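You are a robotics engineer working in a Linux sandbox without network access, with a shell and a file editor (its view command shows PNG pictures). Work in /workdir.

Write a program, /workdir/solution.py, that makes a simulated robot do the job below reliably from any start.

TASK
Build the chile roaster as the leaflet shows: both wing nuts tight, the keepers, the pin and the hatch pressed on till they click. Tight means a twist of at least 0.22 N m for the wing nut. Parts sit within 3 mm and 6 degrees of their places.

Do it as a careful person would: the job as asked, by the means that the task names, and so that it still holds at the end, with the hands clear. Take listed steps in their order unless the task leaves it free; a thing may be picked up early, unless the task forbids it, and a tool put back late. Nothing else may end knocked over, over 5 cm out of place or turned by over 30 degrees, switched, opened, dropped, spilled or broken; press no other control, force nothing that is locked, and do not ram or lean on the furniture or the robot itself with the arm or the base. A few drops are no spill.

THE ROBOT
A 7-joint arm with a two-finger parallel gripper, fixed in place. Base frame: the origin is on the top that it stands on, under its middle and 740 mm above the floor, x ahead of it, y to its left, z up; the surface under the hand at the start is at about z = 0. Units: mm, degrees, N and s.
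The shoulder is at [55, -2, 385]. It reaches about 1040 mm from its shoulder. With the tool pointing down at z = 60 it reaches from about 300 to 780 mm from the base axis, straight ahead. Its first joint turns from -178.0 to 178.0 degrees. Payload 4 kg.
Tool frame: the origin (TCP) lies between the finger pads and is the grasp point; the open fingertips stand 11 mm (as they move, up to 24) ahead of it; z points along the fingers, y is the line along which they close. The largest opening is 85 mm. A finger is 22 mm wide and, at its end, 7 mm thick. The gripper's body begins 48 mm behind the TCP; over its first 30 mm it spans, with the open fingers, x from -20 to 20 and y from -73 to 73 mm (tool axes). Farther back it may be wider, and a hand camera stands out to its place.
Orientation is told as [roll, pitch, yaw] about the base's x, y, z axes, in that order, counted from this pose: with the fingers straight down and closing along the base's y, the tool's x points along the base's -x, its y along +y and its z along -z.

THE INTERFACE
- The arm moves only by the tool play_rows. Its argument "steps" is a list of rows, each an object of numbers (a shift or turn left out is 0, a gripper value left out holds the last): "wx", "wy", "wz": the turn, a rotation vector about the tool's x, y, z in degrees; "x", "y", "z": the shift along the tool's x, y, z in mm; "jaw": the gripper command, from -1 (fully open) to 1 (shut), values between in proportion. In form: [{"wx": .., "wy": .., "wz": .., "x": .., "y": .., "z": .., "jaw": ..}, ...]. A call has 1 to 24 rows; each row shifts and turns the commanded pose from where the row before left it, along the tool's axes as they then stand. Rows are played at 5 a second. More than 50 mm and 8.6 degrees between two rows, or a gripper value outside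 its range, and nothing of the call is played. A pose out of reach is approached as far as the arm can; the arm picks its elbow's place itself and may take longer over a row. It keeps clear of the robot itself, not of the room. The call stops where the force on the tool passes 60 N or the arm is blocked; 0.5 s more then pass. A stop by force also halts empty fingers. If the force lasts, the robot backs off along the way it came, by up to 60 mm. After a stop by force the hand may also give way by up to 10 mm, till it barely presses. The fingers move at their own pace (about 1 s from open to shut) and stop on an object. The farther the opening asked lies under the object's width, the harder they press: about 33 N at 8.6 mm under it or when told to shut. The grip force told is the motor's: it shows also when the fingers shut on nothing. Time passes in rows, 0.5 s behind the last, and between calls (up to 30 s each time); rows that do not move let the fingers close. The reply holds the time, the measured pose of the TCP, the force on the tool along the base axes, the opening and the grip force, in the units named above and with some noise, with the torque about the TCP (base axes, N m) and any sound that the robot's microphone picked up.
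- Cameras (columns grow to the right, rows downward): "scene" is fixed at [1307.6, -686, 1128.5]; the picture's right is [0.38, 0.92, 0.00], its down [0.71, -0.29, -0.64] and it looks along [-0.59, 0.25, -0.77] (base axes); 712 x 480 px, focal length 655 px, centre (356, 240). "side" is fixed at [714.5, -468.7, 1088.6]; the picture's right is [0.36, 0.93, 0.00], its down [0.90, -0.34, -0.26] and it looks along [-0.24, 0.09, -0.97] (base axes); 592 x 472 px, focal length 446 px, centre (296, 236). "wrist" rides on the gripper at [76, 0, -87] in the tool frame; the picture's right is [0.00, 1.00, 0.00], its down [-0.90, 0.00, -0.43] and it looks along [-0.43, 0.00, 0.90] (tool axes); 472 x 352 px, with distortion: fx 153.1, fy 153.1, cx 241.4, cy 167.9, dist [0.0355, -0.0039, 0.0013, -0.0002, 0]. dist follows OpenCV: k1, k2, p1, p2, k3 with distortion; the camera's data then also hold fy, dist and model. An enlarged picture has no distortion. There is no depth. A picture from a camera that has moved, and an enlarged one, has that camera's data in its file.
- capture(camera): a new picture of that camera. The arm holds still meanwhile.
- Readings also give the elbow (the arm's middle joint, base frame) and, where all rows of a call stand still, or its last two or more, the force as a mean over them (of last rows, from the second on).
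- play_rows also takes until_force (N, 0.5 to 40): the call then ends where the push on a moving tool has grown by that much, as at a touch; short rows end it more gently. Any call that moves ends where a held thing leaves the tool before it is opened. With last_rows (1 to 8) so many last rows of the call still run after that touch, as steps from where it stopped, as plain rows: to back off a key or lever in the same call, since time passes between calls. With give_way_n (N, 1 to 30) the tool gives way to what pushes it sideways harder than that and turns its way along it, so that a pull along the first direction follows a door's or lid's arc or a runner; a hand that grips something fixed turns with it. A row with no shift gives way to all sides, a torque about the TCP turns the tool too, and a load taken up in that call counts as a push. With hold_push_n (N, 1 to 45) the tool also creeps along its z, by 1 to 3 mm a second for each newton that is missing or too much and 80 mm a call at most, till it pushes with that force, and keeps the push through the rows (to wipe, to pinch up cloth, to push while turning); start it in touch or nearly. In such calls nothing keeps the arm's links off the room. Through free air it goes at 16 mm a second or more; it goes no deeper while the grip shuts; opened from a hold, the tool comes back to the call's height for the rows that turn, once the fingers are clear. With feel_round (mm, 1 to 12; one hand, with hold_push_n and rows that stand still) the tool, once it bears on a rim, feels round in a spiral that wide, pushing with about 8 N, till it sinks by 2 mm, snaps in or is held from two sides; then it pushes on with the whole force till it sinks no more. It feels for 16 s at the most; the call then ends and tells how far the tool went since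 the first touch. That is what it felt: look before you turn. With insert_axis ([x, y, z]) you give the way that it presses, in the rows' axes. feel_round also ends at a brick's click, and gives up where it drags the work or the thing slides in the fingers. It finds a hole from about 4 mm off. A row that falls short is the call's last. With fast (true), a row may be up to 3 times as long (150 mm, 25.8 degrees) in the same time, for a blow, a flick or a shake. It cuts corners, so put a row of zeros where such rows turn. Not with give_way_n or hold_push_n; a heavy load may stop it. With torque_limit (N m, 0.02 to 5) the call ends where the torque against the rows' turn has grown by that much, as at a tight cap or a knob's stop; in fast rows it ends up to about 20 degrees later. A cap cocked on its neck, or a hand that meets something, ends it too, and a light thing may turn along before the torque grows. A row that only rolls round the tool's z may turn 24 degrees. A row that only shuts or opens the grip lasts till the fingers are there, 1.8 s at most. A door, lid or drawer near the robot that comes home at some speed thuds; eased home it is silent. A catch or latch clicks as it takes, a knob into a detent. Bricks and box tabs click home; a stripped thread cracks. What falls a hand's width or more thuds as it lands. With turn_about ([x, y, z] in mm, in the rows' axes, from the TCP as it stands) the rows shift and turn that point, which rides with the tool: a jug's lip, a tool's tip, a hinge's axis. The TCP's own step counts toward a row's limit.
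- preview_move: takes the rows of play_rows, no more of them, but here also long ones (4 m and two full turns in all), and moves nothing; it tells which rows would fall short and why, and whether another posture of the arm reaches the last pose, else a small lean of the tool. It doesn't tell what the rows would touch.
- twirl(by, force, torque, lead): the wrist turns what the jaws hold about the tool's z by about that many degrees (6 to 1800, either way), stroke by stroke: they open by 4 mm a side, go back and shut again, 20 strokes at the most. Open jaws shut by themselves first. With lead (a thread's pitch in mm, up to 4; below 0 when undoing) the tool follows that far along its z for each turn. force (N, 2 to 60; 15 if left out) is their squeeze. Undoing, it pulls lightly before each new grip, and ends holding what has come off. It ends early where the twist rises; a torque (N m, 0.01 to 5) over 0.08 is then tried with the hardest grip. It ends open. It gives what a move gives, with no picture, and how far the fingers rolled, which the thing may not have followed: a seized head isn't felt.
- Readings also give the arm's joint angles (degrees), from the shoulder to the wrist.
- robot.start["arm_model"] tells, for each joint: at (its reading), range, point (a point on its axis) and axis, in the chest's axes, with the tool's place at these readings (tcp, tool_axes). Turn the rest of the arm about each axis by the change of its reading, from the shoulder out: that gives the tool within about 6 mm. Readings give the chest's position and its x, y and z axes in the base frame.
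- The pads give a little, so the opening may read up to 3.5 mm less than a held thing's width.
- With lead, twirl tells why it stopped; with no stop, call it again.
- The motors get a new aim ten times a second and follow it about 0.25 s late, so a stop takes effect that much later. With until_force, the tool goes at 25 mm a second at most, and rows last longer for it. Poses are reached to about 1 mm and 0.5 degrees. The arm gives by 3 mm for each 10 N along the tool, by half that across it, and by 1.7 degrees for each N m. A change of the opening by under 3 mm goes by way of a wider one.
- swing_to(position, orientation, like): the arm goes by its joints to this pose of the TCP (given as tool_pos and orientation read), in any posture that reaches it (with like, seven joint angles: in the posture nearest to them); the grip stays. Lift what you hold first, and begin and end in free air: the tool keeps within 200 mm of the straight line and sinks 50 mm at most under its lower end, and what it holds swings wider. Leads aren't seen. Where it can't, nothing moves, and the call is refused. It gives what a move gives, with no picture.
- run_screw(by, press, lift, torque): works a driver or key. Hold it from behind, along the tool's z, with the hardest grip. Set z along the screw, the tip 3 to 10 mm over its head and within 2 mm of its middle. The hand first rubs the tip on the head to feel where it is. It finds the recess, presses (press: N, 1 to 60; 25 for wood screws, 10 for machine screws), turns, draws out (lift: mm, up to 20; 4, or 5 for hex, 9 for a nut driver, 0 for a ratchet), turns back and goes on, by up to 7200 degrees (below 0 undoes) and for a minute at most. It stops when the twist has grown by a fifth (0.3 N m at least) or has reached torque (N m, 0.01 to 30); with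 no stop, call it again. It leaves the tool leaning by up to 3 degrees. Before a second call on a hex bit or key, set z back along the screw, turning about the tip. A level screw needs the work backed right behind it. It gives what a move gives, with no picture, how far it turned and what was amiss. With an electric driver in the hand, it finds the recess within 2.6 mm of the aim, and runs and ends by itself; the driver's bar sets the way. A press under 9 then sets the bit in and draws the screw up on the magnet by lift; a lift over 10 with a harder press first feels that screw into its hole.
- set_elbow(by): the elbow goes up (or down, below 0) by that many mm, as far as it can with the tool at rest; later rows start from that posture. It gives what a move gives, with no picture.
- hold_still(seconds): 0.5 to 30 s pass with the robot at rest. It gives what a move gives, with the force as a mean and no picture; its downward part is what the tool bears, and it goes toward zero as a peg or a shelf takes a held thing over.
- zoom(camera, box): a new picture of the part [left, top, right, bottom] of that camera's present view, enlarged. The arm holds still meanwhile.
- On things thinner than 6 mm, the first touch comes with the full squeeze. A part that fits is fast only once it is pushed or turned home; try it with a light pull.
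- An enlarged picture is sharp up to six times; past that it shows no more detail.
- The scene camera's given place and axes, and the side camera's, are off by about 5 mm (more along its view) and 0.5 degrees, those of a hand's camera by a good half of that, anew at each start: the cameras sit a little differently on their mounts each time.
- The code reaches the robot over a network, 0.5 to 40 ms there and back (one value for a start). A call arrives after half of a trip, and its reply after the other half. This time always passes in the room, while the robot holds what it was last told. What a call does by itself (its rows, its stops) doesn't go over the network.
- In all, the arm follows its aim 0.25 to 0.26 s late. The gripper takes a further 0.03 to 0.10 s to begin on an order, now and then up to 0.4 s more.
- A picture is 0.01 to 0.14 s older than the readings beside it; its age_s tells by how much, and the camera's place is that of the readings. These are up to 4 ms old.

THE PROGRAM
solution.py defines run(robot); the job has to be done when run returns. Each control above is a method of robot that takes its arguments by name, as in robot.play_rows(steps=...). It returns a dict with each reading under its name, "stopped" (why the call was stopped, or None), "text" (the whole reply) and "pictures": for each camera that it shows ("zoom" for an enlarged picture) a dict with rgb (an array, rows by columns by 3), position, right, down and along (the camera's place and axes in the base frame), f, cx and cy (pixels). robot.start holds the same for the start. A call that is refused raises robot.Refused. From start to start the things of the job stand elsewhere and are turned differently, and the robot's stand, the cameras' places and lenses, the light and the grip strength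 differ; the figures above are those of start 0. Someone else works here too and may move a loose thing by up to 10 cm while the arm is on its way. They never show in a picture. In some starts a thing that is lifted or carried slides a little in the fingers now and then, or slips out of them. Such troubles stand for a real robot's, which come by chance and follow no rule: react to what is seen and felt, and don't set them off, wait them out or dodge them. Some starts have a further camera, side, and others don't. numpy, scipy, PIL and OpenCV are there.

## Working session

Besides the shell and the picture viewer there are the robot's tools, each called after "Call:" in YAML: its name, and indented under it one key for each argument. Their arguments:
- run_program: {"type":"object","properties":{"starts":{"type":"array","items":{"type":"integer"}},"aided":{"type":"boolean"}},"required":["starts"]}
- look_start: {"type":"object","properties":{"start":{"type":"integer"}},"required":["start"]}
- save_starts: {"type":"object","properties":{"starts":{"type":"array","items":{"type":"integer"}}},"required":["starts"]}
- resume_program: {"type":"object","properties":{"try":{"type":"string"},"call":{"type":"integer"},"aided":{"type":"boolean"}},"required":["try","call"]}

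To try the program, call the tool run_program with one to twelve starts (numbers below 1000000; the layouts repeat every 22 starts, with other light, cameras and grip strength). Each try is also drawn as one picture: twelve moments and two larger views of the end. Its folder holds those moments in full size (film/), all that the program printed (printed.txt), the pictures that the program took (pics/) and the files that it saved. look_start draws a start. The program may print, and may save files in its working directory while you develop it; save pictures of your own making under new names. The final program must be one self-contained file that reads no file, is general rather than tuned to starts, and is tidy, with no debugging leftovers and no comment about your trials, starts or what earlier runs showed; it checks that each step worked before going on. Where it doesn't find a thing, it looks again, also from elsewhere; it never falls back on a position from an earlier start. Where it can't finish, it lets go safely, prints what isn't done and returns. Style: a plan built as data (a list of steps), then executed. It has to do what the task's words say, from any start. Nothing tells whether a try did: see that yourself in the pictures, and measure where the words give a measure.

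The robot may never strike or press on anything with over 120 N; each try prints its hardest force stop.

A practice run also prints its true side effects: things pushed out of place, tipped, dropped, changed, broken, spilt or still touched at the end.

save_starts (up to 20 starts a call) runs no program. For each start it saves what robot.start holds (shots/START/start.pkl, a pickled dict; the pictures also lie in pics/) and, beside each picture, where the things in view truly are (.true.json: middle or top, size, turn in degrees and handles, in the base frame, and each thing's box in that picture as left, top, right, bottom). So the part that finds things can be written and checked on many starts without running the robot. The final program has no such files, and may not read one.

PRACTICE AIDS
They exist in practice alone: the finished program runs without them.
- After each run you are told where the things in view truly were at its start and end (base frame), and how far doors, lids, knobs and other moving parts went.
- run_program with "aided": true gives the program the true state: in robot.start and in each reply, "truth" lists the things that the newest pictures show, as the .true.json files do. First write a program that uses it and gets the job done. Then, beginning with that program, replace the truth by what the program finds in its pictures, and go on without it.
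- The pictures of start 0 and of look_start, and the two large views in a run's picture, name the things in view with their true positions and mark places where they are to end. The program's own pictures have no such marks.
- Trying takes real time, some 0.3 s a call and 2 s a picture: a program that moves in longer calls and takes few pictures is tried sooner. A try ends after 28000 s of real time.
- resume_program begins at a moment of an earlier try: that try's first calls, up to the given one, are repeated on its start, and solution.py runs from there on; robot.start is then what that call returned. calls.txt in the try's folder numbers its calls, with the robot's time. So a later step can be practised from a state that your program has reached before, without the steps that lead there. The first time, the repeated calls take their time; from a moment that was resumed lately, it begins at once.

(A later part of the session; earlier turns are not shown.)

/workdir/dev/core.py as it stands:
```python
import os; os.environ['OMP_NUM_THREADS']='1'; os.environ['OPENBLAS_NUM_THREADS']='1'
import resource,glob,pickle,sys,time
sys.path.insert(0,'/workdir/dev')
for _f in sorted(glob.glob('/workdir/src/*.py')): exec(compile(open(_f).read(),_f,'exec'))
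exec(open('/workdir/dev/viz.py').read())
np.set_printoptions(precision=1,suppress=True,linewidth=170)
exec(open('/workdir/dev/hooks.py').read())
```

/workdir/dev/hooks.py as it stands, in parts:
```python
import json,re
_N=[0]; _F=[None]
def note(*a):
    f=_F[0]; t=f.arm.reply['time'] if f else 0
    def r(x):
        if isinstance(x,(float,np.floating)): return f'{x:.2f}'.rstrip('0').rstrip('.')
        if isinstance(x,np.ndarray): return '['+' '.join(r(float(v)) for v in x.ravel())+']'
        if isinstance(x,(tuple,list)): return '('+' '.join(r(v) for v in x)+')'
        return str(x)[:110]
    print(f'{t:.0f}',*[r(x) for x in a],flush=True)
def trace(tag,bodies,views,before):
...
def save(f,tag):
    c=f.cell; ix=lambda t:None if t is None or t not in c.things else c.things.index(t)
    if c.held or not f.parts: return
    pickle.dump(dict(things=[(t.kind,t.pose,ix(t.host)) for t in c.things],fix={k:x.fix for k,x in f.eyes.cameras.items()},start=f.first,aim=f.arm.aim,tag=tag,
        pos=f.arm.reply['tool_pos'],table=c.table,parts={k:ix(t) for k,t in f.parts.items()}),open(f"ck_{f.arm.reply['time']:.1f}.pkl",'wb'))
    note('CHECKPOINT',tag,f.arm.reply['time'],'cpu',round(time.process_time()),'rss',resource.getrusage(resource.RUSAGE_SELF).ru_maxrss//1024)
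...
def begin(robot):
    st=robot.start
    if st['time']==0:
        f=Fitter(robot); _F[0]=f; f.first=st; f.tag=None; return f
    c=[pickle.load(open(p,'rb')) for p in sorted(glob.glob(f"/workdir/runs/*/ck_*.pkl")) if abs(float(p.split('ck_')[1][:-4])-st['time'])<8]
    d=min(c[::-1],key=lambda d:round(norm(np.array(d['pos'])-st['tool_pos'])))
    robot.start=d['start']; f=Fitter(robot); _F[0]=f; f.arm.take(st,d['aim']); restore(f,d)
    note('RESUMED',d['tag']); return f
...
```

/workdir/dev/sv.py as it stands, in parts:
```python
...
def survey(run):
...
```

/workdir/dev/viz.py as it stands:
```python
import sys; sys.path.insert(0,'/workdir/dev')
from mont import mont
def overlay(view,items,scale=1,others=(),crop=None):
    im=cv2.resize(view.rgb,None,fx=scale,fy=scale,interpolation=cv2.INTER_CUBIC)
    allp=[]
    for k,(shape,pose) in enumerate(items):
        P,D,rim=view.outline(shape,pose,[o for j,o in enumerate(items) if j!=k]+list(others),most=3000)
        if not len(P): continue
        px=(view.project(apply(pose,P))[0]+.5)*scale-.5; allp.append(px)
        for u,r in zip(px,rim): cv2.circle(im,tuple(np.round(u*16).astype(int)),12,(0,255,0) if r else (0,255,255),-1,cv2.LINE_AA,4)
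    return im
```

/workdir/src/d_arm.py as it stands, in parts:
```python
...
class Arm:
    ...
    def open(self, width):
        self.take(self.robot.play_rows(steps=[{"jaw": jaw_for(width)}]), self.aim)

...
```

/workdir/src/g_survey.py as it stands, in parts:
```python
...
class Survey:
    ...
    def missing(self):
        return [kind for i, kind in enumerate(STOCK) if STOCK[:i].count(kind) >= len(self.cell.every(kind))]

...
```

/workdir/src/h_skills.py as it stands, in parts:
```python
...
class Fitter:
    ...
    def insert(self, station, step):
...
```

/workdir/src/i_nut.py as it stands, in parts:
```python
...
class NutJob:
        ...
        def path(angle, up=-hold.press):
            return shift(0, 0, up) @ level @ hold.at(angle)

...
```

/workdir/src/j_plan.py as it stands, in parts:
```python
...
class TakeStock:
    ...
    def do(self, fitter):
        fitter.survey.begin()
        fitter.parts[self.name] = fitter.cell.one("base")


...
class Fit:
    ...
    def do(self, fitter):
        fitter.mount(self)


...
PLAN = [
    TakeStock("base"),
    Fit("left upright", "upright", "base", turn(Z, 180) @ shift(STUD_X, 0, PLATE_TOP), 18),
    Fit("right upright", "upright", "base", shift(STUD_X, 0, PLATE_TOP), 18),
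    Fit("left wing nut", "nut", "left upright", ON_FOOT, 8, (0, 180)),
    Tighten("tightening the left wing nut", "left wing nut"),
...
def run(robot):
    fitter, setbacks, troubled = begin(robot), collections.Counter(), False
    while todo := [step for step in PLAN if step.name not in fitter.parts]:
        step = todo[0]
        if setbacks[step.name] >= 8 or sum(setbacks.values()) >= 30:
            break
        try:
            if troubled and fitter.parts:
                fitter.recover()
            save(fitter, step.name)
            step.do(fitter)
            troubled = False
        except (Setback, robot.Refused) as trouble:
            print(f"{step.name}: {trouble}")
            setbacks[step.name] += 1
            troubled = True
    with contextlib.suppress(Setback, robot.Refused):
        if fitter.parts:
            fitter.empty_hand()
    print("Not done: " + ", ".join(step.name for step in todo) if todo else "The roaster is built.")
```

Call:
run_program:
  starts: [66,68,69,70,72,74,76]

```text
start 66: the program ran to its end; ended at 91 s after 65 calls; force stops 0; side effects: none; picture: runs/035_start66/film.png
truly, at the start (base frame, mm): roaster base middle [460.0, -285.0, 19.0], turned 0.0 degrees; roaster upright middle [697.0, -395.0, 56.0], turned 167.0 degrees; roaster upright middle [304.0, -410.0, 56.0], turned 93.0 degrees; flame spreader middle [198.0, -271.0, 8.0], turned 1.0 degrees; mesh drum middle [770.0, -159.0, 46.0], turned 13.0 degrees; crank middle [593.0, -447.0, 35.0], turned -37.0 degrees; wing nut middle [445.0, -89.0, 11.0], turned 143.0 degrees; axle keeper middle [897.0, -348.0, 9.0], turned -70.0 degrees; wing nut middle [219.0, -348.0, 11.0], turned -169.0 degrees; axle keeper middle [120.0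, -374.0, 9.0], turned -82.0 degrees; drum hatch middle [284.0, -131.0, 15.0], turned -4.0 degrees; linch pin middle [721.0, -237.0, 19.0], turned -150.0 degrees; chile roaster leaflet middle [504.0, 69.0, 133.0], turned 2.0 degrees
truly, at the end (base frame, mm): roaster base middle [460.0, -285.0, 19.0], turned 0.0 degrees; roaster upright middle [697.0, -395.0, 56.0], turned 167.0 degrees; roaster upright middle [304.0, -410.0, 56.0], turned 93.0 degrees; flame spreader middle [198.0, -271.0, 8.0], turned 1.0 degrees; mesh drum middle [770.0, -159.0, 46.0], turned 13.0 degrees; crank middle [593.0, -447.0, 35.0], turned -37.0 degrees; wing nut middle [445.0, -89.0, 11.0], turned 143.0 degrees; axle keeper middle [897.0, -348.0, 9.0], turned -70.0 degrees; wing nut middle [219.0, -348.0, 11.0], turned -169.0 degrees; axle keeper middle [120.0, -374.0, 9.0], turned -82.0 degrees; drum hatch middle [284.0, -131.0, 15.0], turned -4.0 degrees; linch pin middle [721.0, -237.0, 19.0], turned -150.0 degrees; chile roaster leaflet middle [504.0, 69.0, 133.0], turned 2.0 degrees
1 spot base 0.8 [464.86 -274.77 24.2] [0 -0 1]
1 spot leaflet 0.69 [508.67 64.14 131.38] [-0 0 1]
18 fit1 calibrate d [-4.79 -10.26 -0.01] r [0 0 0.24] sup 0.96 1344
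18 fit2 align d [0 0 0] r [-0 0 0] sup 0.96 898
31 spot leaflet 0.68 [504.53 51.08 131.34] [-0 0 1]
31 spot drum 0.65 [771.29 -158.63 45.66] [-0 -0 1]
31 spot holder 0.69 [805.27 -340.14 45.98] [0 0 1]
31 spot upright 0.71 [696.67 -395.75 56.03] [-0 -0 1]
31 spot upright 0.6 [303.41 -409.79 55.97] [0 -0 1]
31 spot spreader 0.66 [198.64 -270.7 8] [-0 -0 1]
31 spot hatch 0.79 [285.1 -131.18 15.06] [-0 -0 1]
31 fit3 align d [0 0 -0] r [0 -0 0] sup 0.81 1985
31 spot upright 0.57 [303.73 -411.15 56.04] [0 -0 1]
31 spot crank 0.75 [593.17 -447.45 35] [0 0 1]
31 spot keeper 0.74 [897.99 -348.74 8.45] [-0 0 1]
31 spot keeper 0.73 [120.23 -373.58 8.47] [0 0 1]
31 spot pin 0.56 [721.86 -236.58 18.59] [0 -0 -1]
31 spot nut 0.55 [219.42 -348.04 11] [0 -0 1]
31 spot nut 0.55 [219.42 -348.04 11] [0 -0 1]
31 spot upright 0.58 [303.54 -410.74 56.01] [0 -0 1]
64 closer upright 0.73 [303.84 -410.55 56.01] [0 -0 1]
64 spot pin 0.57 [721.85 -236.57 18.59] [0 -0 -1]
72 closer pin 0.68 [721.81 -236.96 18.6] [0 -0 -1]
72 spot nut 0.54 [219.42 -348.01 11] [0 -0 1]
81 closer nut 0.68 [218.88 -348 10.98] [0 -0 1]
81 spot nut 0.5 [447.22 -89.73 11.04] [0 0 1]
91 closer nut 0.63 [445.94 -89.51 11.02] [0 -0 1]
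91 CHECKPOINT surveyed 91.2 cpu 88 rss 333
91 missing ()

start 68: the program ran to its end; ended at 83 s after 59 calls; force stops 0; side effects: none; picture: runs/035_start68/film.png
truly, at the start (base frame, mm): roaster base middle [393.0, 393.0, 19.0], turned -179.0 degrees; roaster upright middle [161.0, 454.0, 56.0], turned -46.0 degrees; roaster upright middle [658.0, 414.0, 56.0], turned 90.0 degrees; flame spreader middle [697.0, 323.0, 8.0], turned -167.0 degrees; mesh drum middle [81.0, 272.0, 46.0], turned 176.0 degrees; crank middle [-30.0, 518.0, 35.0], turned -61.0 degrees; wing nut middle [503.0, 289.0, 11.0], turned -13.0 degrees; axle keeper middle [296.0, 270.0, 9.0], turned -177.0 degrees; wing nut middle [332.0, 251.0, 11.0], turned 91.0 degrees; axle keeper middle [356.0, 522.0, 9.0], turned -145.0 degrees; drum hatch middle [713.0, 173.0, 15.0], turned 22.0 degrees; linch pin middle [261.0, 473.0, 19.0], turned 37.0 degrees; chile roaster leaflet middle [402.0, 25.0, 133.0], turned 174.0 degrees
truly, at the end (base frame, mm): roaster base middle [393.0, 393.0, 19.0], turned -179.0 degrees; roaster upright middle [161.0, 454.0, 56.0], turned -46.0 degrees; roaster upright middle [658.0, 414.0, 56.0], turned 90.0 degrees; flame spreader middle [697.0, 323.0, 8.0], turned -167.0 degrees; mesh drum middle [81.0, 272.0, 46.0], turned 176.0 degrees; crank middle [-30.0, 518.0, 35.0], turned -61.0 degrees; wing nut middle [503.0, 289.0, 11.0], turned -13.0 degrees; axle keeper middle [296.0, 270.0, 9.0], turned -177.0 degrees; wing nut middle [332.0, 251.0, 11.0], turned 91.0 degrees; axle keeper middle [356.0, 522.0, 9.0], turned -145.0 degrees; drum hatch middle [713.0, 173.0, 15.0], turned 22.0 degrees; linch pin middle [261.0,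 473.0, 19.0], turned 37.0 degrees; chile roaster leaflet middle [402.0, 25.0, 133.0], turned 174.0 degrees; crank holder middle [45.0, 440.0, 46.0], turned 180.0 degrees
1 spot base 0.53 [393.29 392.47 24.2] [0 0 1]
1 spot leaflet 0.51 [405.19 49.74 131.16] [-0 0 1]
18 fit1 calibrate d [-0.53 0.49 0] r [0 0 -0.42] sup 0.97 1349
18 fit2 align d [-0 -0 -0] r [-0 -0 0] sup 0.94 900
32 spot leaflet 0.61 [401.82 42.4 131.19] [-0 -0 1]
32 spot drum 0.66 [80.8 272.67 45.72] [-0 -0 1]
32 spot holder 0.66 [45.76 440.48 46.03] [0 -0 1]
32 spot upright 0.73 [161.39 453.98 56.03] [0 -0 1]
32 spot upright 0.7 [658.4 413.31 56.12] [0 -0 1]
32 spot spreader 0.79 [697.33 322.51 8.1] [0 0 1]
32 spot hatch 0.79 [712.42 173.22 15.08] [-0 -0 1]
32 fit3 align d [0 -0 0] r [-0 -0 0] sup 0.92 2001
32 spot crank 0.72 [-28.9 518.5 35.05] [0 0 1]
32 spot keeper 0.8 [296.63 270.02 8.53] [0 0 1]
32 spot keeper 0.75 [357.18 521.89 8.56] [-0 0 1]
32 spot pin 0.49 [256.47 461.79 6.81] [-1 -0 -0]
32 spot nut 0.59 [503.31 289.36 11.01] [-0 0 1]
32 spot nut 0.59 [503.31 289.36 11.01] [-0 0 1]
32 spot pin 0.49 [256.47 461.79 6.81] [-1 -0 -0]
66 closer pin 0.69 [261.52 472.27 18.82] [-0 0 -1]
66 spot nut 0.59 [503.31 289.36 11.01] [-0 0 1]
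75 closer nut 0.71 [503.42 289.19 10.99] [0 -0 1]
75 spot nut 0.58 [332.02 250.24 11] [-0 0 1]
83 closer nut 0.72 [331.81 250.93 10.99] [0 -0 1]
83 CHECKPOINT surveyed 83.1 cpu 78 rss 305
83 missing ()

start 69: the program ran to its end; ended at 76 s after 53 calls; force stops 0; side effects: none; picture: runs/035_start69/film.png
truly, at the start (base frame, mm): roaster base middle [445.0, 370.0, 19.0], turned 176.0 degrees; roaster upright middle [205.0, 427.0, 56.0], turned -117.0 degrees; roaster upright middle [778.0, 337.0, 56.0], turned 58.0 degrees; flame spreader middle [667.0, 268.0, 8.0], turned 81.0 degrees; mesh drum middle [118.0, 262.0, 46.0], turned 179.0 degrees; crank middle [36.0, 483.0, 35.0], turned -68.0 degrees; wing nut middle [553.0, 205.0, 11.0], turned 108.0 degrees; axle keeper middle [544.0, 480.0, 9.0], turned -96.0 degrees; wing nut middle [327.0, 484.0, 11.0], turned 43.0 degrees; axle keeper middle [405.0, 181.0, 9.0], turned 64.0 degrees; drum hatch middle [772.0, 80.0, 15.0], turned 173.0 degrees; linch pin middle [220.0, 501.0, 19.0], turned -158.0 degrees; chile roaster leaflet middle [443.0, 2.0, 133.0], turned 179.0 degrees
truly, at the end (base frame, mm): roaster base middle [445.0, 370.0, 19.0], turned 176.0 degrees; roaster upright middle [205.0, 427.0, 56.0], turned -117.0 degrees; roaster upright middle [778.0, 337.0, 56.0], turned 58.0 degrees; flame spreader middle [667.0, 268.0, 8.0], turned 81.0 degrees; mesh drum middle [118.0, 262.0, 46.0], turned 179.0 degrees; crank middle [36.0, 483.0, 35.0], turned -68.0 degrees; wing nut middle [553.0, 205.0, 11.0], turned 108.0 degrees; axle keeper middle [544.0, 480.0, 9.0], turned -96.0 degrees; wing nut middle [327.0, 484.0, 11.0], turned 43.0 degrees; axle keeper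 middle [405.0, 181.0, 9.0], turned 64.0 degrees; drum hatch middle [772.0, 80.0, 15.0], turned 173.0 degrees; linch pin middle [220.0, 501.0, 19.0], turned -158.0 degrees; chile roaster leaflet middle [443.0, 2.0, 133.0], turned 179.0 degrees
1 spot base 0.83 [448.05 354.49 24.22] [0 -0 1]
1 spot leaflet 0.63 [453.33 -3.1 131.97] [-0 0 1]
20 fit1 calibrate d [-3.09 15.77 0] r [0 0 -0.31] sup 0.98 1350
20 fit2 align d [0 -0 0] r [0 0 0] sup 0.97 897
33 spot leaflet 0.65 [444.26 20.1 132.09] [-0 0 1]
33 spot drum 0.64 [117.57 262.05 45.66] [-0 -0 1]
33 spot holder 0.75 [95 390.66 46.02] [0 0 1]
33 spot upright 0.78 [778.47 337.37 56.02] [-0 0 1]
33 spot upright 0.76 [205.46 427.9 56] [-0 -0 1]
33 spot spreader 0.84 [666.22 267.81 8.07] [-0 -0 1]
33 spot hatch 0.83 [771.03 80.17 15.04] [-0 -0 1]
33 fit3 align d [-0 -0 0] r [0 0 0] sup 0.96 1961
33 spot crank 0.71 [35.36 483.54 35.03] [0 0 1]
33 spot keeper 0.82 [404.44 181.07 8.52] [-0 0 1]
33 spot keeper 0.75 [543.85 480.53 8.53] [0 0 1]
33 spot pin 0.72 [220.31 501.66 18.59] [-0 -0 1]
33 spot nut 0.61 [326.96 484.42 10.93] [-0 -0 1]
33 spot nut 0.61 [326.96 484.42 10.93] [-0 -0 1]
33 spot nut 0.61 [326.96 484.42 10.93] [-0 -0 1]
66 closer nut 0.75 [326.77 484.73 10.99] [0 -0 1]
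66 spot nut 0.6 [552.75 205.47 11.01] [0 -0 1]
75 closer nut 0.66 [552.9 205.25 10.99] [0 -0 1]
75 CHECKPOINT surveyed 75.3 cpu 75 rss 333
75 missing ()

start 70: the program ran to its end; ended at 69 s after 51 calls; force stops 0; side effects: none; picture: runs/035_start70/film.png
truly, at the start (base frame, mm): roaster base middle [494.0, 308.0, 19.0], turned -178.0 degrees; roaster upright middle [232.0, 431.0, 56.0], turned -90.0 degrees; roaster upright middle [635.0, 147.0, 56.0], turned -146.0 degrees; flame spreader middle [880.0, 211.0, 8.0], turned -166.0 degrees; mesh drum middle [298.0, 148.0, 46.0], turned 175.0 degrees; crank middle [165.0, 373.0, 16.0], turned -8.0 degrees; wing nut middle [354.0, 440.0, 11.0], turned 70.0 degrees; axle keeper middle [91.0, 323.0, 9.0], turned -156.0 degrees; wing nut middle [546.0, 109.0, 11.0], turned -152.0 degrees; axle keeper middle [760.0, 220.0, 9.0], turned 37.0 degrees; drum hatch middle [777.0, 359.0, 15.0], turned 57.0 degrees; linch pin middle [109.0, 438.0, 19.0], turned -7.0 degrees; crank holder middle [186.0, 331.0, 46.0], turned 155.0 degrees
truly, at the end (base frame, mm): roaster base middle [494.0, 308.0, 19.0], turned -178.0 degrees; roaster upright middle [232.0, 431.0, 56.0], turned -90.0 degrees; roaster upright middle [635.0, 147.0, 56.0], turned -146.0 degrees; flame spreader middle [880.0, 211.0, 8.0], turned -166.0 degrees; mesh drum middle [298.0, 148.0, 46.0], turned 175.0 degrees; crank middle [165.0, 373.0, 16.0], turned -8.0 degrees; wing nut middle [354.0, 440.0, 11.0], turned 70.0 degrees; axle keeper middle [91.0, 323.0, 9.0], turned -156.0 degrees; wing nut middle [546.0, 109.0, 11.0], turned -152.0 degrees; axle keeper middle [760.0, 220.0, 9.0], turned 37.0 degrees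; drum hatch middle [777.0, 359.0, 15.0], turned 57.0 degrees; linch pin middle [109.0, 438.0, 19.0], turned -7.0 degrees; crank holder middle [186.0, 331.0, 46.0], turned 155.0 degrees; chile roaster leaflet middle [399.0, -51.0, 133.0], turned 178.0 degrees
1 spot base 0.73 [504.26 312.55 24.21] [0 0 1]
1 spot leaflet 0.58 [409.32 -29.43 130.93] [-0 -0 1]
16 fit1 calibrate d [-9.57 -4 -0] r [0 0 0.44] sup 0.97 1343
16 fit2 align d [0 0 -0] r [0 -0 -0] sup 0.97 880
29 spot leaflet 0.68 [400.89 -33.02 130.95] [-0 -0 1]
29 spot drum 0.63 [299.2 148.87 45.63] [-0 -0 1]
29 spot holder 0.64 [187.35 331.63 45.94] [0 0 1]
29 spot upright 0.71 [233.24 431.78 55.98] [0 0 1]
29 spot upright 0.7 [636.29 147.9 56] [0 -0 1]
29 spot spreader 0.69 [881.41 211.54 8.03] [-0 -0 1]
29 spot hatch 0.65 [778.13 359.27 15.03] [-0 0 1]
29 fit3 align d [0 0 -0] r [0 -0 -0] sup 0.9 1735
29 spot crank 0.64 [165.96 374.05 17.01] [0.08 -0.99 -0.14]
29 spot keeper 0.79 [92.98 323.66 8.45] [-0 -0 1]
29 spot keeper 0.77 [761.93 220.05 8.46] [-0 -0 1]
29 spot pin 0.68 [110.28 438.48 18.57] [0 0 1]
29 spot nut 0.63 [547.51 110.12 10.98] [-0 0 1]
29 spot nut 0.61 [355.03 440.86 10.96] [0 0 1]
29 spot crank 0.64 [165.94 374.03 16.73] [0.06 -0.99 -0.15]
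61 closer crank 0.7 [165.75 374.24 17.24] [0.05 -0.99 -0.15]
61 spot nut 0.61 [355.02 440.86 10.96] [0 0 1]
69 closer nut 0.67 [355.02 440.57 10.97] [0 0 1]
69 CHECKPOINT surveyed 69.2 cpu 75 rss 330
69 missing ()

start 72: the program ran to its end; ended at 33 s after 45 calls; force stops 0; side effects: none; picture: runs/035_start72/film.png
truly, at the start (base frame, mm): roaster base middle [466.0, 406.0, 19.0], turned -175.0 degrees; roaster upright middle [223.0, 534.0, 56.0], turned 105.0 degrees; roaster upright middle [726.0, 466.0, 56.0], turned -81.0 degrees; flame spreader middle [730.0, 365.0, 8.0], turned 178.0 degrees; mesh drum middle [117.0, 289.0, 46.0], turned -171.0 degrees; crank middle [154.0, 418.0, 35.0], turned -7.0 degrees; wing nut middle [449.0, 227.0, 11.0], turned 42.0 degrees; axle keeper middle [-51.0, 530.0, 9.0], turned -48.0 degrees; wing nut middle [519.0, 269.0, 11.0], turned 115.0 degrees; axle keeper middle [526.0, 534.0, 9.0], turned -175.0 degrees; drum hatch middle [744.0, 257.0, 15.0], turned -78.0 degrees; linch pin middle [343.0, 538.0, 19.0], turned -11.0 degrees; chile roaster leaflet middle [422.0, 41.0, 133.0], turned -168.0 degrees
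truly, at the end (base frame, mm): roaster base middle [466.0, 406.0, 19.0], turned -175.0 degrees; roaster upright middle [223.0, 534.0, 56.0], turned 105.0 degrees; roaster upright middle [726.0, 466.0, 56.0], turned -81.0 degrees; flame spreader middle [730.0, 365.0, 8.0], turned 178.0 degrees; mesh drum middle [117.0, 289.0, 46.0], turned -171.0 degrees; crank middle [154.0, 418.0, 35.0], turned -7.0 degrees; wing nut middle [449.0, 227.0, 11.0], turned 42.0 degrees; axle keeper middle [-51.0, 530.0, 9.0], turned -48.0 degrees; wing nut middle [519.0, 269.0, 11.0], turned 115.0 degrees; axle keeper middle [526.0, 534.0, 9.0], turned -175.0 degrees; drum hatch middle [744.0, 257.0, 15.0], turned -78.0 degrees; linch pin middle [343.0, 538.0, 19.0], turned -11.0 degrees
1 spot base 0.77 [468.27 395.27 24.21] [-0 -0 1]
1 spot leaflet 0.69 [419.92 45.87 131.54] [0 0 1]
19 fit1 calibrate d [-1.6 11.28 -0] r [0 -0 -0.46] sup 0.97 1348
19 fit2 align d [-0 -0 0] r [-0 0 0] sup 0.98 900
33 spot leaflet 0.66 [417.9 59.41 131.59] [0 -0 1]
33 spot drum 0.65 [117.33 289.88 45.65] [-0 -0 1]
33 spot holder 0.65 [106.48 486.04 46.02] [0 -0 1]
33 spot upright 0.73 [726.45 466.54 56.07] [0 -0 1]
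33 spot upright 0.68 [223.85 534.62 56.03] [-0 -0 1]
33 spot spreader 0.81 [730.93 364.94 7.99] [-0 0 1]
33 spot hatch 0.85 [744.39 257.22 15.04] [-0 0 1]
33 fit3 align d [0 -0 -0] r [0 0 0] sup 0.95 1747
33 spot crank 0.73 [154.19 418.4 35.05] [0 0 1]
33 spot keeper 0.79 [-49.26 531.39 8.49] [0 -0 1]
33 spot keeper 0.78 [526.54 535.32 8.48] [0 -0 1]
33 spot pin 0.69 [344.06 538.75 18.61] [0 -0 1]
33 spot nut 0.65 [519.49 268.76 10.99] [0 0 1]
33 spot nut 0.62 [448.57 226.9 11.02] [-0 -0 1]
33 CHECKPOINT surveyed 33.4 cpu 65 rss 358
33 missing ()

start 74: the program ran to its end; ended at 86 s after 59 calls; force stops 0; side effects: none; picture: runs/035_start74/film.png
truly, at the start (base frame, mm): roaster base middle [440.0, 285.0, 19.0], turned 180.0 degrees; roaster upright middle [208.0, 396.0, 56.0], turned -155.0 degrees; roaster upright middle [617.0, 420.0, 56.0], turned 178.0 degrees; flame spreader middle [767.0, 349.0, 8.0], turned 173.0 degrees; mesh drum middle [262.0, 134.0, 46.0], turned 0.0 degrees; crank middle [28.0, 313.0, 35.0], turned 87.0 degrees; wing nut middle [201.0, 219.0, 11.0], turned 179.0 degrees; axle keeper middle [494.0, 459.0, 9.0], turned -121.0 degrees; wing nut middle [383.0, 447.0, 11.0], turned 151.0 degrees; axle keeper middle [303.0, 432.0, 9.0], turned -76.0 degrees; drum hatch middle [692.0, 203.0, 15.0], turned 162.0 degrees; linch pin middle [128.0, 329.0, 19.0], turned 64.0 degrees; crank holder middle [102.0, 386.0, 46.0], turned 175.0 degrees
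truly, at the end (base frame, mm): roaster base middle [440.0, 285.0, 19.0], turned 180.0 degrees; roaster upright middle [208.0, 396.0, 56.0], turned -155.0 degrees; roaster upright middle [617.0, 420.0, 56.0], turned 178.0 degrees; flame spreader middle [767.0, 349.0, 8.0], turned 173.0 degrees; mesh drum middle [262.0, 134.0, 46.0], turned 0.0 degrees; crank middle [28.0, 313.0, 35.0], turned 87.0 degrees; wing nut middle [201.0, 219.0, 11.0], turned 179.0 degrees; axle keeper middle [494.0, 459.0, 9.0], turned -121.0 degrees; wing nut middle [383.0, 447.0, 11.0], turned 151.0 degrees; axle keeper middle [303.0, 432.0, 9.0], turned -76.0 degrees; drum hatch middle [692.0, 203.0, 15.0], turned 162.0 degrees; linch pin middle [128.0, 329.0, 19.0], turned 64.0 degrees; crank holder middle [102.0, 386.0, 46.0], turned 175.0 degrees
1 spot base 0.8 [439.61 282.55 24.2] [0 0 1]
1 spot leaflet 0.82 [534.71 -47.18 131.24] [-0 0 1]
17 fit1 calibrate d [-0.57 2.41 -0.01] r [0 0 -0.04] sup 0.95 1347
17 fit2 align d [-0 -0 -0] r [0 -0 -0] sup 0.94 882
32 spot leaflet 0.6 [538.1 -45.2 131.2] [-0 0 1]
32 spot drum 0.56 [262.16 134.02 45.68] [0 -0 1]
32 spot holder 0.62 [101.12 384.82 46.05] [-0 -0 1]
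32 spot upright 0.72 [615.47 420.38 56.08] [-0 0 1]
32 spot upright 0.66 [207.17 395.27 56.08] [-0 -0 1]
32 spot spreader 0.78 [765.71 349.26 8.01] [-0 -0 1]
32 spot hatch 0.79 [690.89 203.72 15.05] [0 -0 1]
32 fit3 align d [-0 -0 -0] r [-0 0 -0] sup 0.84 1845
32 spot drum 0.58 [262.17 134.06 45.67] [0 -0 1]
32 spot crank 0.71 [26.93 313.64 35.03] [0 -0 1]
32 spot keeper 0.77 [492.43 458.39 8.5] [0 -0 1]
32 spot keeper 0.62 [301.61 432.37 8.47] [-0 -0 1]
32 spot pin 0.63 [126.44 329.05 18.6] [-0 -0 1]
32 spot nut 0.58 [381.37 447.06 10.97] [-0 -0 1]
32 spot nut 0.58 [381.37 447.06 10.97] [-0 -0 1]
32 spot drum 0.58 [262.17 134.04 45.67] [0 -0 1]
67 closer drum 0.69 [261.63 134.17 45.73] [0 -0 1]
67 spot nut 0.58 [381.38 447.06 10.97] [-0 -0 1]
77 closer nut 0.67 [381.88 447.17 11.01] [-0 -0 1]
77 spot nut 0.5 [200.51 219.64 11] [0 0 1]
86 closer nut 0.71 [200.54 219.47 11.01] [0 0 1]
86 CHECKPOINT surveyed 85.6 cpu 90 rss 339
86 missing ()

start 76: the program ran to its end; ended at 67 s after 48 calls; force stops 0; side effects: none; picture: runs/035_start76/film.png
truly, at the start (base frame, mm): roaster base middle [405.0, 349.0, 19.0], turned -177.0 degrees; roaster upright middle [157.0, 501.0, 56.0], turned -57.0 degrees; roaster upright middle [706.0, 450.0, 56.0], turned 114.0 degrees; flame spreader middle [703.0, 336.0, 8.0], turned -171.0 degrees; mesh drum middle [67.0, 279.0, 46.0], turned 176.0 degrees; crank middle [-72.0, 394.0, 35.0], turned -110.0 degrees; wing nut middle [193.0, 420.0, 11.0], turned -160.0 degrees; axle keeper middle [293.0, 470.0, 9.0], turned -66.0 degrees; wing nut middle [384.0, 235.0, 11.0], turned -140.0 degrees; axle keeper middle [436.0, 187.0, 9.0], turned 73.0 degrees; drum hatch middle [718.0, 214.0, 15.0], turned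 146.0 degrees; linch pin middle [101.0, 417.0, 19.0], turned 175.0 degrees; chile roaster leaflet middle [361.0, 53.0, 133.0], turned 179.0 degrees
truly, at the end (base frame, mm): roaster base middle [405.0, 349.0, 19.0], turned -177.0 degrees; roaster upright middle [157.0, 501.0, 56.0], turned -57.0 degrees; roaster upright middle [706.0, 450.0, 56.0], turned 114.0 degrees; flame spreader middle [703.0, 336.0, 8.0], turned -171.0 degrees; mesh drum middle [67.0, 279.0, 46.0], turned 176.0 degrees; crank middle [-72.0, 394.0, 35.0], turned -110.0 degrees; wing nut middle [193.0, 420.0, 11.0], turned -160.0 degrees; axle keeper middle [293.0, 470.0, 9.0], turned -66.0 degrees; wing nut middle [384.0, 235.0, 11.0], turned -140.0 degrees; axle keeper middle [436.0, 187.0, 9.0], turned 73.0 degrees; drum hatch middle [718.0, 214.0, 15.0], turned 146.0 degrees; linch pin middle [101.0, 417.0, 19.0], turned 175.0 degrees; crank holder middle [45.0, 440.0, 46.0], turned 180.0 degrees; chile roaster leaflet middle [361.0, 53.0, 133.0], turned 179.0 degrees
1 spot base 0.8 [405.98 338.7 24.21] [0 -0 1]
1 spot leaflet 0.79 [365.99 57.85 131.18] [-0 -0 1]
18 fit1 calibrate d [-2.36 10.5 -0] r [-0 0 0.08] sup 0.96 1346
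18 fit2 align d [0 -0 0] r [0 0 0] sup 0.95 896
33 spot leaflet 0.69 [361.4 70.82 131.22] [0 -0 1]
33 spot drum 0.63 [65.45 278.84 45.7] [-0 -0 1]
33 spot holder 0.67 [44.49 439.91 46.11] [0 0 1]
33 spot upright 0.72 [704.64 449.55 56.01] [-0 0 1]
33 spot upright 0.67 [156.04 500.48 56.06] [-0 -0 1]
33 spot spreader 0.79 [701.65 335.02 7.92] [-0 0 1]
33 spot hatch 0.81 [715.96 212.87 15.08] [0 0 1]
33 fit3 align d [0 -0 0] r [-0 0 0] sup 0.96 2022
33 spot crank 0.71 [-73.59 394.52 35.09] [0 -0 1]
33 spot keeper 0.81 [435.21 185.71 8.54] [0 0 1]
33 spot keeper 0.78 [292.02 469.4 8.48] [-0 0 1]
33 spot pin 0.71 [100.24 416.82 18.61] [0 -0 1]
33 spot nut 0.64 [383.01 234.13 10.99] [0 -0 1]
33 spot nut 0.62 [192.27 419.37 10.99] [0 0 1]
33 spot nut 0.62 [192.27 419.37 10.99] [0 0 1]
67 closer nut 0.72 [192.27 419.59 10.99] [-0 0 1]
67 CHECKPOINT surveyed 67.2 cpu 68 rss 361
67 missing ()
```

```bash
cd /workdir; python - <<'EOF'
import sys; sys.path.insert(0,'dev'); from ed import *
sub('dev/hooks.py',"    print(f'{t:.0f}',*[r(x) for x in a],flush=True)","    print(f'{t:.0f}',*[r(x) for x in a],flush=True,file=LOG[0])")
sub('dev/hooks.py',"_N=[0]; _F=[None]","_N=[0]; _F=[None]; LOG=[sys.stdout]")
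sub('dev/hooks.py',"    st=robot.start\n","    st=robot.start; LOG[0]=open('log.txt','w')\n")
sub('src/j_plan.py','''            print(f"{step.name}: {trouble}")
''','''            print(f"{step.name}: {trouble}")
            note("SETBACK", step.name, trouble)
''')
EOF
cat > solution.py <<'EOF'
exec(open('/workdir/dev/core.py').read())
def run(robot):
    f=begin(robot)
    PLAN[0].do(f)
    save(f,'surveyed'); print('missing',f.survey.missing())
EOF
```

```text
(no output)
```

Call:
run_program:
  starts: [78,79,80,81,82,83,84]

```text
start 78: the program ran to its end; ended at 95 s after 63 calls; force stops 0; side effects: none; picture: runs/036_start78/film.png
truly, at the start (base frame, mm): roaster base middle [521.0, 237.0, 19.0], turned 177.0 degrees; roaster upright middle [268.0, 319.0, 56.0], turned 65.0 degrees; roaster upright middle [671.0, 385.0, 56.0], turned 105.0 degrees; flame spreader middle [865.0, 191.0, 8.0], turned -170.0 degrees; mesh drum middle [208.0, 147.0, 46.0], turned -179.0 degrees; crank middle [472.0, 387.0, 35.0], turned 49.0 degrees; wing nut middle [303.0, 406.0, 11.0], turned -151.0 degrees; axle keeper middle [532.0, 359.0, 9.0], turned -13.0 degrees; wing nut middle [476.0, 123.0, 11.0], turned 119.0 degrees; axle keeper middle [722.0, 303.0, 9.0], turned 108.0 degrees; drum hatch middle [747.0, 42.0, 15.0], turned 175.0 degrees; linch pin middle [323.0, 55.0, 19.0], turned 169.0 degrees; chile roaster leaflet middle [444.0, -124.0, 133.0], turned 179.0 degrees
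truly, at the end (base frame, mm): roaster base middle [521.0, 237.0, 19.0], turned 177.0 degrees; roaster upright middle [268.0, 319.0, 56.0], turned 65.0 degrees; roaster upright middle [671.0, 385.0, 56.0], turned 105.0 degrees; flame spreader middle [865.0, 191.0, 8.0], turned -170.0 degrees; mesh drum middle [208.0, 147.0, 46.0], turned -179.0 degrees; crank middle [472.0, 387.0, 35.0], turned 49.0 degrees; wing nut middle [303.0, 406.0, 11.0], turned -151.0 degrees; axle keeper middle [532.0, 359.0, 9.0], turned -13.0 degrees; wing nut middle [476.0, 123.0, 11.0], turned 119.0 degrees; axle keeper middle [722.0, 303.0, 9.0], turned 108.0 degrees; drum hatch middle [747.0, 42.0, 15.0], turned 175.0 degrees; linch pin middle [323.0, 55.0, 19.0], turned 169.0 degrees; chile roaster leaflet middle [444.0, -124.0, 133.0], turned 179.0 degrees; crank holder middle [145.0, 290.0, 46.0], turned 180.0 degrees
missing []

start 79: the program ran to its end; ended at 76 s after 54 calls; force stops 0; side effects: none; picture: runs/036_start79/film.png
truly, at the start (base frame, mm): roaster base middle [513.0, -39.0, 19.0], turned 135.0 degrees; roaster upright middle [304.0, 352.0, 56.0], turned 87.0 degrees; roaster upright middle [674.0, -196.0, 56.0], turned -24.0 degrees; flame spreader middle [775.0, -249.0, 8.0], turned 40.0 degrees; mesh drum middle [220.0, 109.0, 46.0], turned 117.0 degrees; crank middle [468.0, 273.0, 23.0], turned 94.0 degrees; wing nut middle [593.0, 90.0, 11.0], turned 9.0 degrees; axle keeper middle [363.0, 282.0, 9.0], turned 172.0 degrees; wing nut middle [580.0, -289.0, 11.0], turned 31.0 degrees; axle keeper middle [533.0, -240.0, 9.0], turned 17.0 degrees; drum hatch middle [671.0, -400.0, 15.0], turned 161.0 degrees; linch pin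 middle [519.0, 106.0, 19.0], turned -120.0 degrees; crank holder middle [386.0, 192.0, 46.0], turned 121.0 degrees
truly, at the end (base frame, mm): roaster base middle [513.0, -39.0, 19.0], turned 135.0 degrees; roaster upright middle [304.0, 352.0, 56.0], turned 87.0 degrees; roaster upright middle [674.0, -196.0, 56.0], turned -24.0 degrees; flame spreader middle [775.0, -249.0, 8.0], turned 40.0 degrees; mesh drum middle [220.0, 109.0, 46.0], turned 117.0 degrees; crank middle [468.0, 273.0, 23.0], turned 94.0 degrees; wing nut middle [593.0, 90.0, 11.0], turned 9.0 degrees; axle keeper middle [363.0, 282.0, 9.0], turned 172.0 degrees; wing nut middle [580.0, -289.0, 11.0], turned 31.0 degrees; axle keeper middle [533.0, -240.0, 9.0], turned 17.0 degrees; drum hatch middle [671.0, -400.0, 15.0], turned 161.0 degrees; linch pin middle [519.0, 106.0, 19.0], turned -120.0 degrees; crank holder middle [386.0, 192.0, 46.0], turned 121.0 degrees
missing []

start 80: the program ran to its end; ended at 70 s after 52 calls; force stops 0; side effects: none; picture: runs/036_start80/film.png
truly, at the start (base frame, mm): roaster base middle [440.0, 385.0, 19.0], turned 180.0 degrees; roaster upright middle [176.0, 494.0, 56.0], turned 145.0 degrees; roaster upright middle [701.0, 397.0, 56.0], turned -54.0 degrees; flame spreader middle [826.0, 361.0, 8.0], turned 110.0 degrees; mesh drum middle [153.0, 267.0, 46.0], turned 178.0 degrees; crank middle [10.0, 373.0, 35.0], turned -27.0 degrees; wing nut middle [348.0, 515.0, 11.0], turned 92.0 degrees; axle keeper middle [296.0, 512.0, 9.0], turned -51.0 degrees; wing nut middle [407.0, 508.0, 11.0], turned -162.0 degrees; axle keeper middle [452.0, 249.0, 9.0], turned -82.0 degrees; drum hatch middle [600.0, 229.0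, 15.0], turned -159.0 degrees; linch pin middle [79.0, 504.0, 19.0], turned -177.0 degrees; chile roaster leaflet middle [364.0, 67.0, 133.0], turned -179.0 degrees; crank holder middle [65.0, 425.0, 46.0], turned 177.0 degrees
truly, at the end (base frame, mm): roaster base middle [440.0, 385.0, 19.0], turned 180.0 degrees; roaster upright middle [176.0, 494.0, 56.0], turned 145.0 degrees; roaster upright middle [701.0, 397.0, 56.0], turned -54.0 degrees; flame spreader middle [826.0, 361.0, 8.0], turned 110.0 degrees; mesh drum middle [153.0, 267.0, 46.0], turned 178.0 degrees; crank middle [10.0, 373.0, 35.0], turned -27.0 degrees; wing nut middle [348.0, 515.0, 11.0], turned 92.0 degrees; axle keeper middle [296.0, 512.0, 9.0], turned -51.0 degrees; wing nut middle [407.0, 508.0, 11.0], turned -162.0 degrees; axle keeper middle [452.0, 249.0, 9.0], turned -82.0 degrees; drum hatch middle [600.0, 229.0, 15.0], turned -159.0 degrees; linch pin middle [79.0, 504.0, 19.0], turned -177.0 degrees; crank holder middle [65.0, 425.0, 46.0], turned 177.0 degrees; chile roaster leaflet middle [364.0, 67.0, 133.0], turned -179.0 degrees
missing []

start 81: the program ran to its end; ended at 70 s after 49 calls; force stops 0; side effects: none; picture: runs/036_start81/film.png
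truly, at the start (base frame, mm): roaster base middle [557.0, 180.0, 19.0], turned -177.0 degrees; roaster upright middle [506.0, 353.0, 56.0], turned 123.0 degrees; roaster upright middle [808.0, 392.0, 56.0], turned -56.0 degrees; flame spreader middle [638.0, 375.0, 8.0], turned 84.0 degrees; mesh drum middle [233.0, 173.0, 46.0], turned 174.0 degrees; crank middle [98.0, 442.0, 35.0], turned 104.0 degrees; wing nut middle [276.0, 291.0, 11.0], turned 22.0 degrees; axle keeper middle [342.0, 334.0, 9.0], turned -3.0 degrees; wing nut middle [422.0, 442.0, 11.0], turned -17.0 degrees; axle keeper middle [411.0, 382.0, 9.0], turned 14.0 degrees; drum hatch middle [830.0, 76.0, 15.0], turned -170.0 degrees; linch pin middle [78.0, 309.0, 7.0], turned 10.0 degrees; crank holder middle [145.0, 340.0, 46.0], turned -180.0 degrees
truly, at the end (base frame, mm): roaster base middle [557.0, 180.0, 19.0], turned -177.0 degrees; roaster upright middle [506.0, 353.0, 56.0], turned 123.0 degrees; roaster upright middle [808.0, 392.0, 56.0], turned -56.0 degrees; flame spreader middle [638.0, 375.0, 8.0], turned 84.0 degrees; mesh drum middle [233.0, 173.0, 46.0], turned 174.0 degrees; crank middle [98.0, 442.0, 35.0], turned 104.0 degrees; wing nut middle [276.0, 291.0, 11.0], turned 22.0 degrees; axle keeper middle [342.0, 334.0, 9.0], turned -3.0 degrees; wing nut middle [422.0, 442.0, 11.0], turned -17.0 degrees; axle keeper middle [411.0, 382.0, 9.0], turned 14.0 degrees; drum hatch middle [830.0, 76.0, 15.0], turned -170.0 degrees; linch pin middle [78.0, 309.0, 7.0], turned 10.0 degrees; crank holder middle [145.0, 340.0, 46.0], turned -180.0 degrees
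missing []

start 82: the program ran to its end; ended at 82 s after 60 calls; force stops 0; side effects: none; picture: runs/036_start82/film.png
truly, at the start (base frame, mm): roaster base middle [501.0, 385.0, 19.0], turned -180.0 degrees; roaster upright middle [253.0, 491.0, 56.0], turned 88.0 degrees; roaster upright middle [583.0, 253.0, 56.0], turned -116.0 degrees; flame spreader middle [722.0, 284.0, 8.0], turned 85.0 degrees; mesh drum middle [199.0, 263.0, 46.0], turned -176.0 degrees; crank middle [164.0, 492.0, 19.0], turned -64.0 degrees; wing nut middle [371.0, 277.0, 11.0], turned 172.0 degrees; axle keeper middle [384.0, 498.0, 9.0], turned 74.0 degrees; wing nut middle [661.0, 529.0, 11.0], turned 17.0 degrees; axle keeper middle [469.0, 515.0, 9.0], turned 57.0 degrees; drum hatch middle [798.0, 454.0, 15.0], turned -43.0 degrees; linch pin middle [38.0, 380.0, 19.0], turned -121.0 degrees; chile roaster leaflet middle [486.0, 28.0, 133.0], turned 174.0 degrees; crank holder middle [132.0, 487.0, 46.0], turned -145.0 degrees
truly, at the end (base frame, mm): roaster base middle [501.0, 385.0, 19.0], turned -180.0 degrees; roaster upright middle [253.0, 491.0, 56.0], turned 88.0 degrees; roaster upright middle [583.0, 253.0, 56.0], turned -116.0 degrees; flame spreader middle [722.0, 284.0, 8.0], turned 85.0 degrees; mesh drum middle [199.0, 263.0, 46.0], turned -176.0 degrees; crank middle [164.0, 492.0, 19.0], turned -64.0 degrees; wing nut middle [371.0, 277.0, 11.0], turned 172.0 degrees; axle keeper middle [384.0, 498.0, 9.0], turned 74.0 degrees; wing nut middle [661.0, 529.0, 11.0], turned 17.0 degrees; axle keeper middle [469.0, 515.0, 9.0], turned 57.0 degrees; drum hatch middle [798.0, 454.0, 15.0], turned -43.0 degrees; linch pin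 middle [38.0, 380.0, 19.0], turned -121.0 degrees; chile roaster leaflet middle [486.0, 28.0, 133.0], turned 174.0 degrees; crank holder middle [132.0, 487.0, 46.0], turned -145.0 degrees
missing []

start 83: the program ran to its end; ended at 84 s after 58 calls; force stops 0; side effects: none; picture: runs/036_start83/film.png
truly, at the start (base frame, mm): roaster base middle [499.0, 314.0, 19.0], turned -179.0 degrees; roaster upright middle [306.0, 503.0, 56.0], turned -83.0 degrees; roaster upright middle [579.0, 466.0, 56.0], turned 10.0 degrees; flame spreader middle [807.0, 430.0, 8.0], turned 38.0 degrees; mesh drum middle [123.0, 267.0, 46.0], turned 176.0 degrees; crank middle [-4.0, 458.0, 10.0], turned -111.0 degrees; wing nut middle [195.0, 570.0, 11.0], turned -6.0 degrees; axle keeper middle [98.0, 555.0, 9.0], turned 154.0 degrees; wing nut middle [501.0, 547.0, 11.0], turned -71.0 degrees; axle keeper middle [454.0, 524.0, 9.0], turned 157.0 degrees; drum hatch middle [764.0, 236.0, 15.0], turned -92.0 degrees; linch pin middle [124.0, 359.0, 19.0], turned -139.0 degrees; chile roaster leaflet middle [391.0, 43.0, 133.0], turned 172.0 degrees; crank holder middle [104.0, 470.0, 46.0], turned -179.0 degrees
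truly, at the end (base frame, mm): roaster base middle [499.0, 314.0, 19.0], turned -179.0 degrees; roaster upright middle [306.0, 503.0, 56.0], turned -83.0 degrees; roaster upright middle [579.0, 466.0, 56.0], turned 10.0 degrees; flame spreader middle [807.0, 430.0, 8.0], turned 38.0 degrees; mesh drum middle [123.0, 267.0, 46.0], turned 176.0 degrees; crank middle [-4.0, 458.0, 10.0], turned -111.0 degrees; wing nut middle [195.0, 570.0, 11.0], turned -6.0 degrees; axle keeper middle [98.0, 555.0, 9.0], turned 154.0 degrees; wing nut middle [501.0, 547.0, 11.0], turned -71.0 degrees; axle keeper middle [454.0, 524.0, 9.0], turned 157.0 degrees; drum hatch middle [764.0, 236.0, 15.0], turned -92.0 degrees; linch pin middle [124.0, 359.0, 19.0], turned -139.0 degrees; crank holder middle [104.0, 470.0, 46.0], turned -179.0 degrees
missing []

start 84: the program ran to its end; ended at 63 s after 48 calls; force stops 0; side effects: none; picture: runs/036_start84/film.png
truly, at the start (base frame, mm): roaster base middle [479.0, 406.0, 19.0], turned -180.0 degrees; roaster upright middle [218.0, 484.0, 56.0], turned 119.0 degrees; roaster upright middle [732.0, 502.0, 56.0], turned -5.0 degrees; flame spreader middle [742.0, 358.0, 8.0], turned 174.0 degrees; mesh drum middle [113.0, 281.0, 46.0], turned 172.0 degrees; crank middle [216.0, 568.0, 35.0], turned 17.0 degrees; wing nut middle [318.0, 508.0, 11.0], turned 15.0 degrees; axle keeper middle [488.0, 553.0, 9.0], turned -102.0 degrees; wing nut middle [313.0, 281.0, 11.0], turned 18.0 degrees; axle keeper middle [426.0, 251.0, 9.0], turned -110.0 degrees; drum hatch middle [756.0, 127.0, 15.0], turned 117.0 degrees; linch pin middle [40.0, 462.0, 19.0], turned 93.0 degrees; chile roaster leaflet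 middle [402.0, 59.0, 133.0], turned 169.0 degrees
truly, at the end (base frame, mm): roaster base middle [479.0, 406.0, 19.0], turned -180.0 degrees; roaster upright middle [218.0, 484.0, 56.0], turned 119.0 degrees; roaster upright middle [732.0, 502.0, 56.0], turned -5.0 degrees; flame spreader middle [742.0, 358.0, 8.0], turned 174.0 degrees; mesh drum middle [113.0, 281.0, 46.0], turned 172.0 degrees; crank middle [216.0, 568.0, 35.0], turned 17.0 degrees; wing nut middle [318.0, 508.0, 11.0], turned 15.0 degrees; axle keeper middle [488.0, 553.0, 9.0], turned -102.0 degrees; wing nut middle [313.0, 281.0, 11.0], turned 18.0 degrees; axle keeper middle [426.0, 251.0, 9.0], turned -110.0 degrees; drum hatch middle [756.0, 127.0, 15.0], turned 117.0 degrees; linch pin middle [40.0, 462.0, 19.0], turned 93.0 degrees; crank holder middle [95.0, 440.0, 46.0], turned 180.0 degrees
missing []
```

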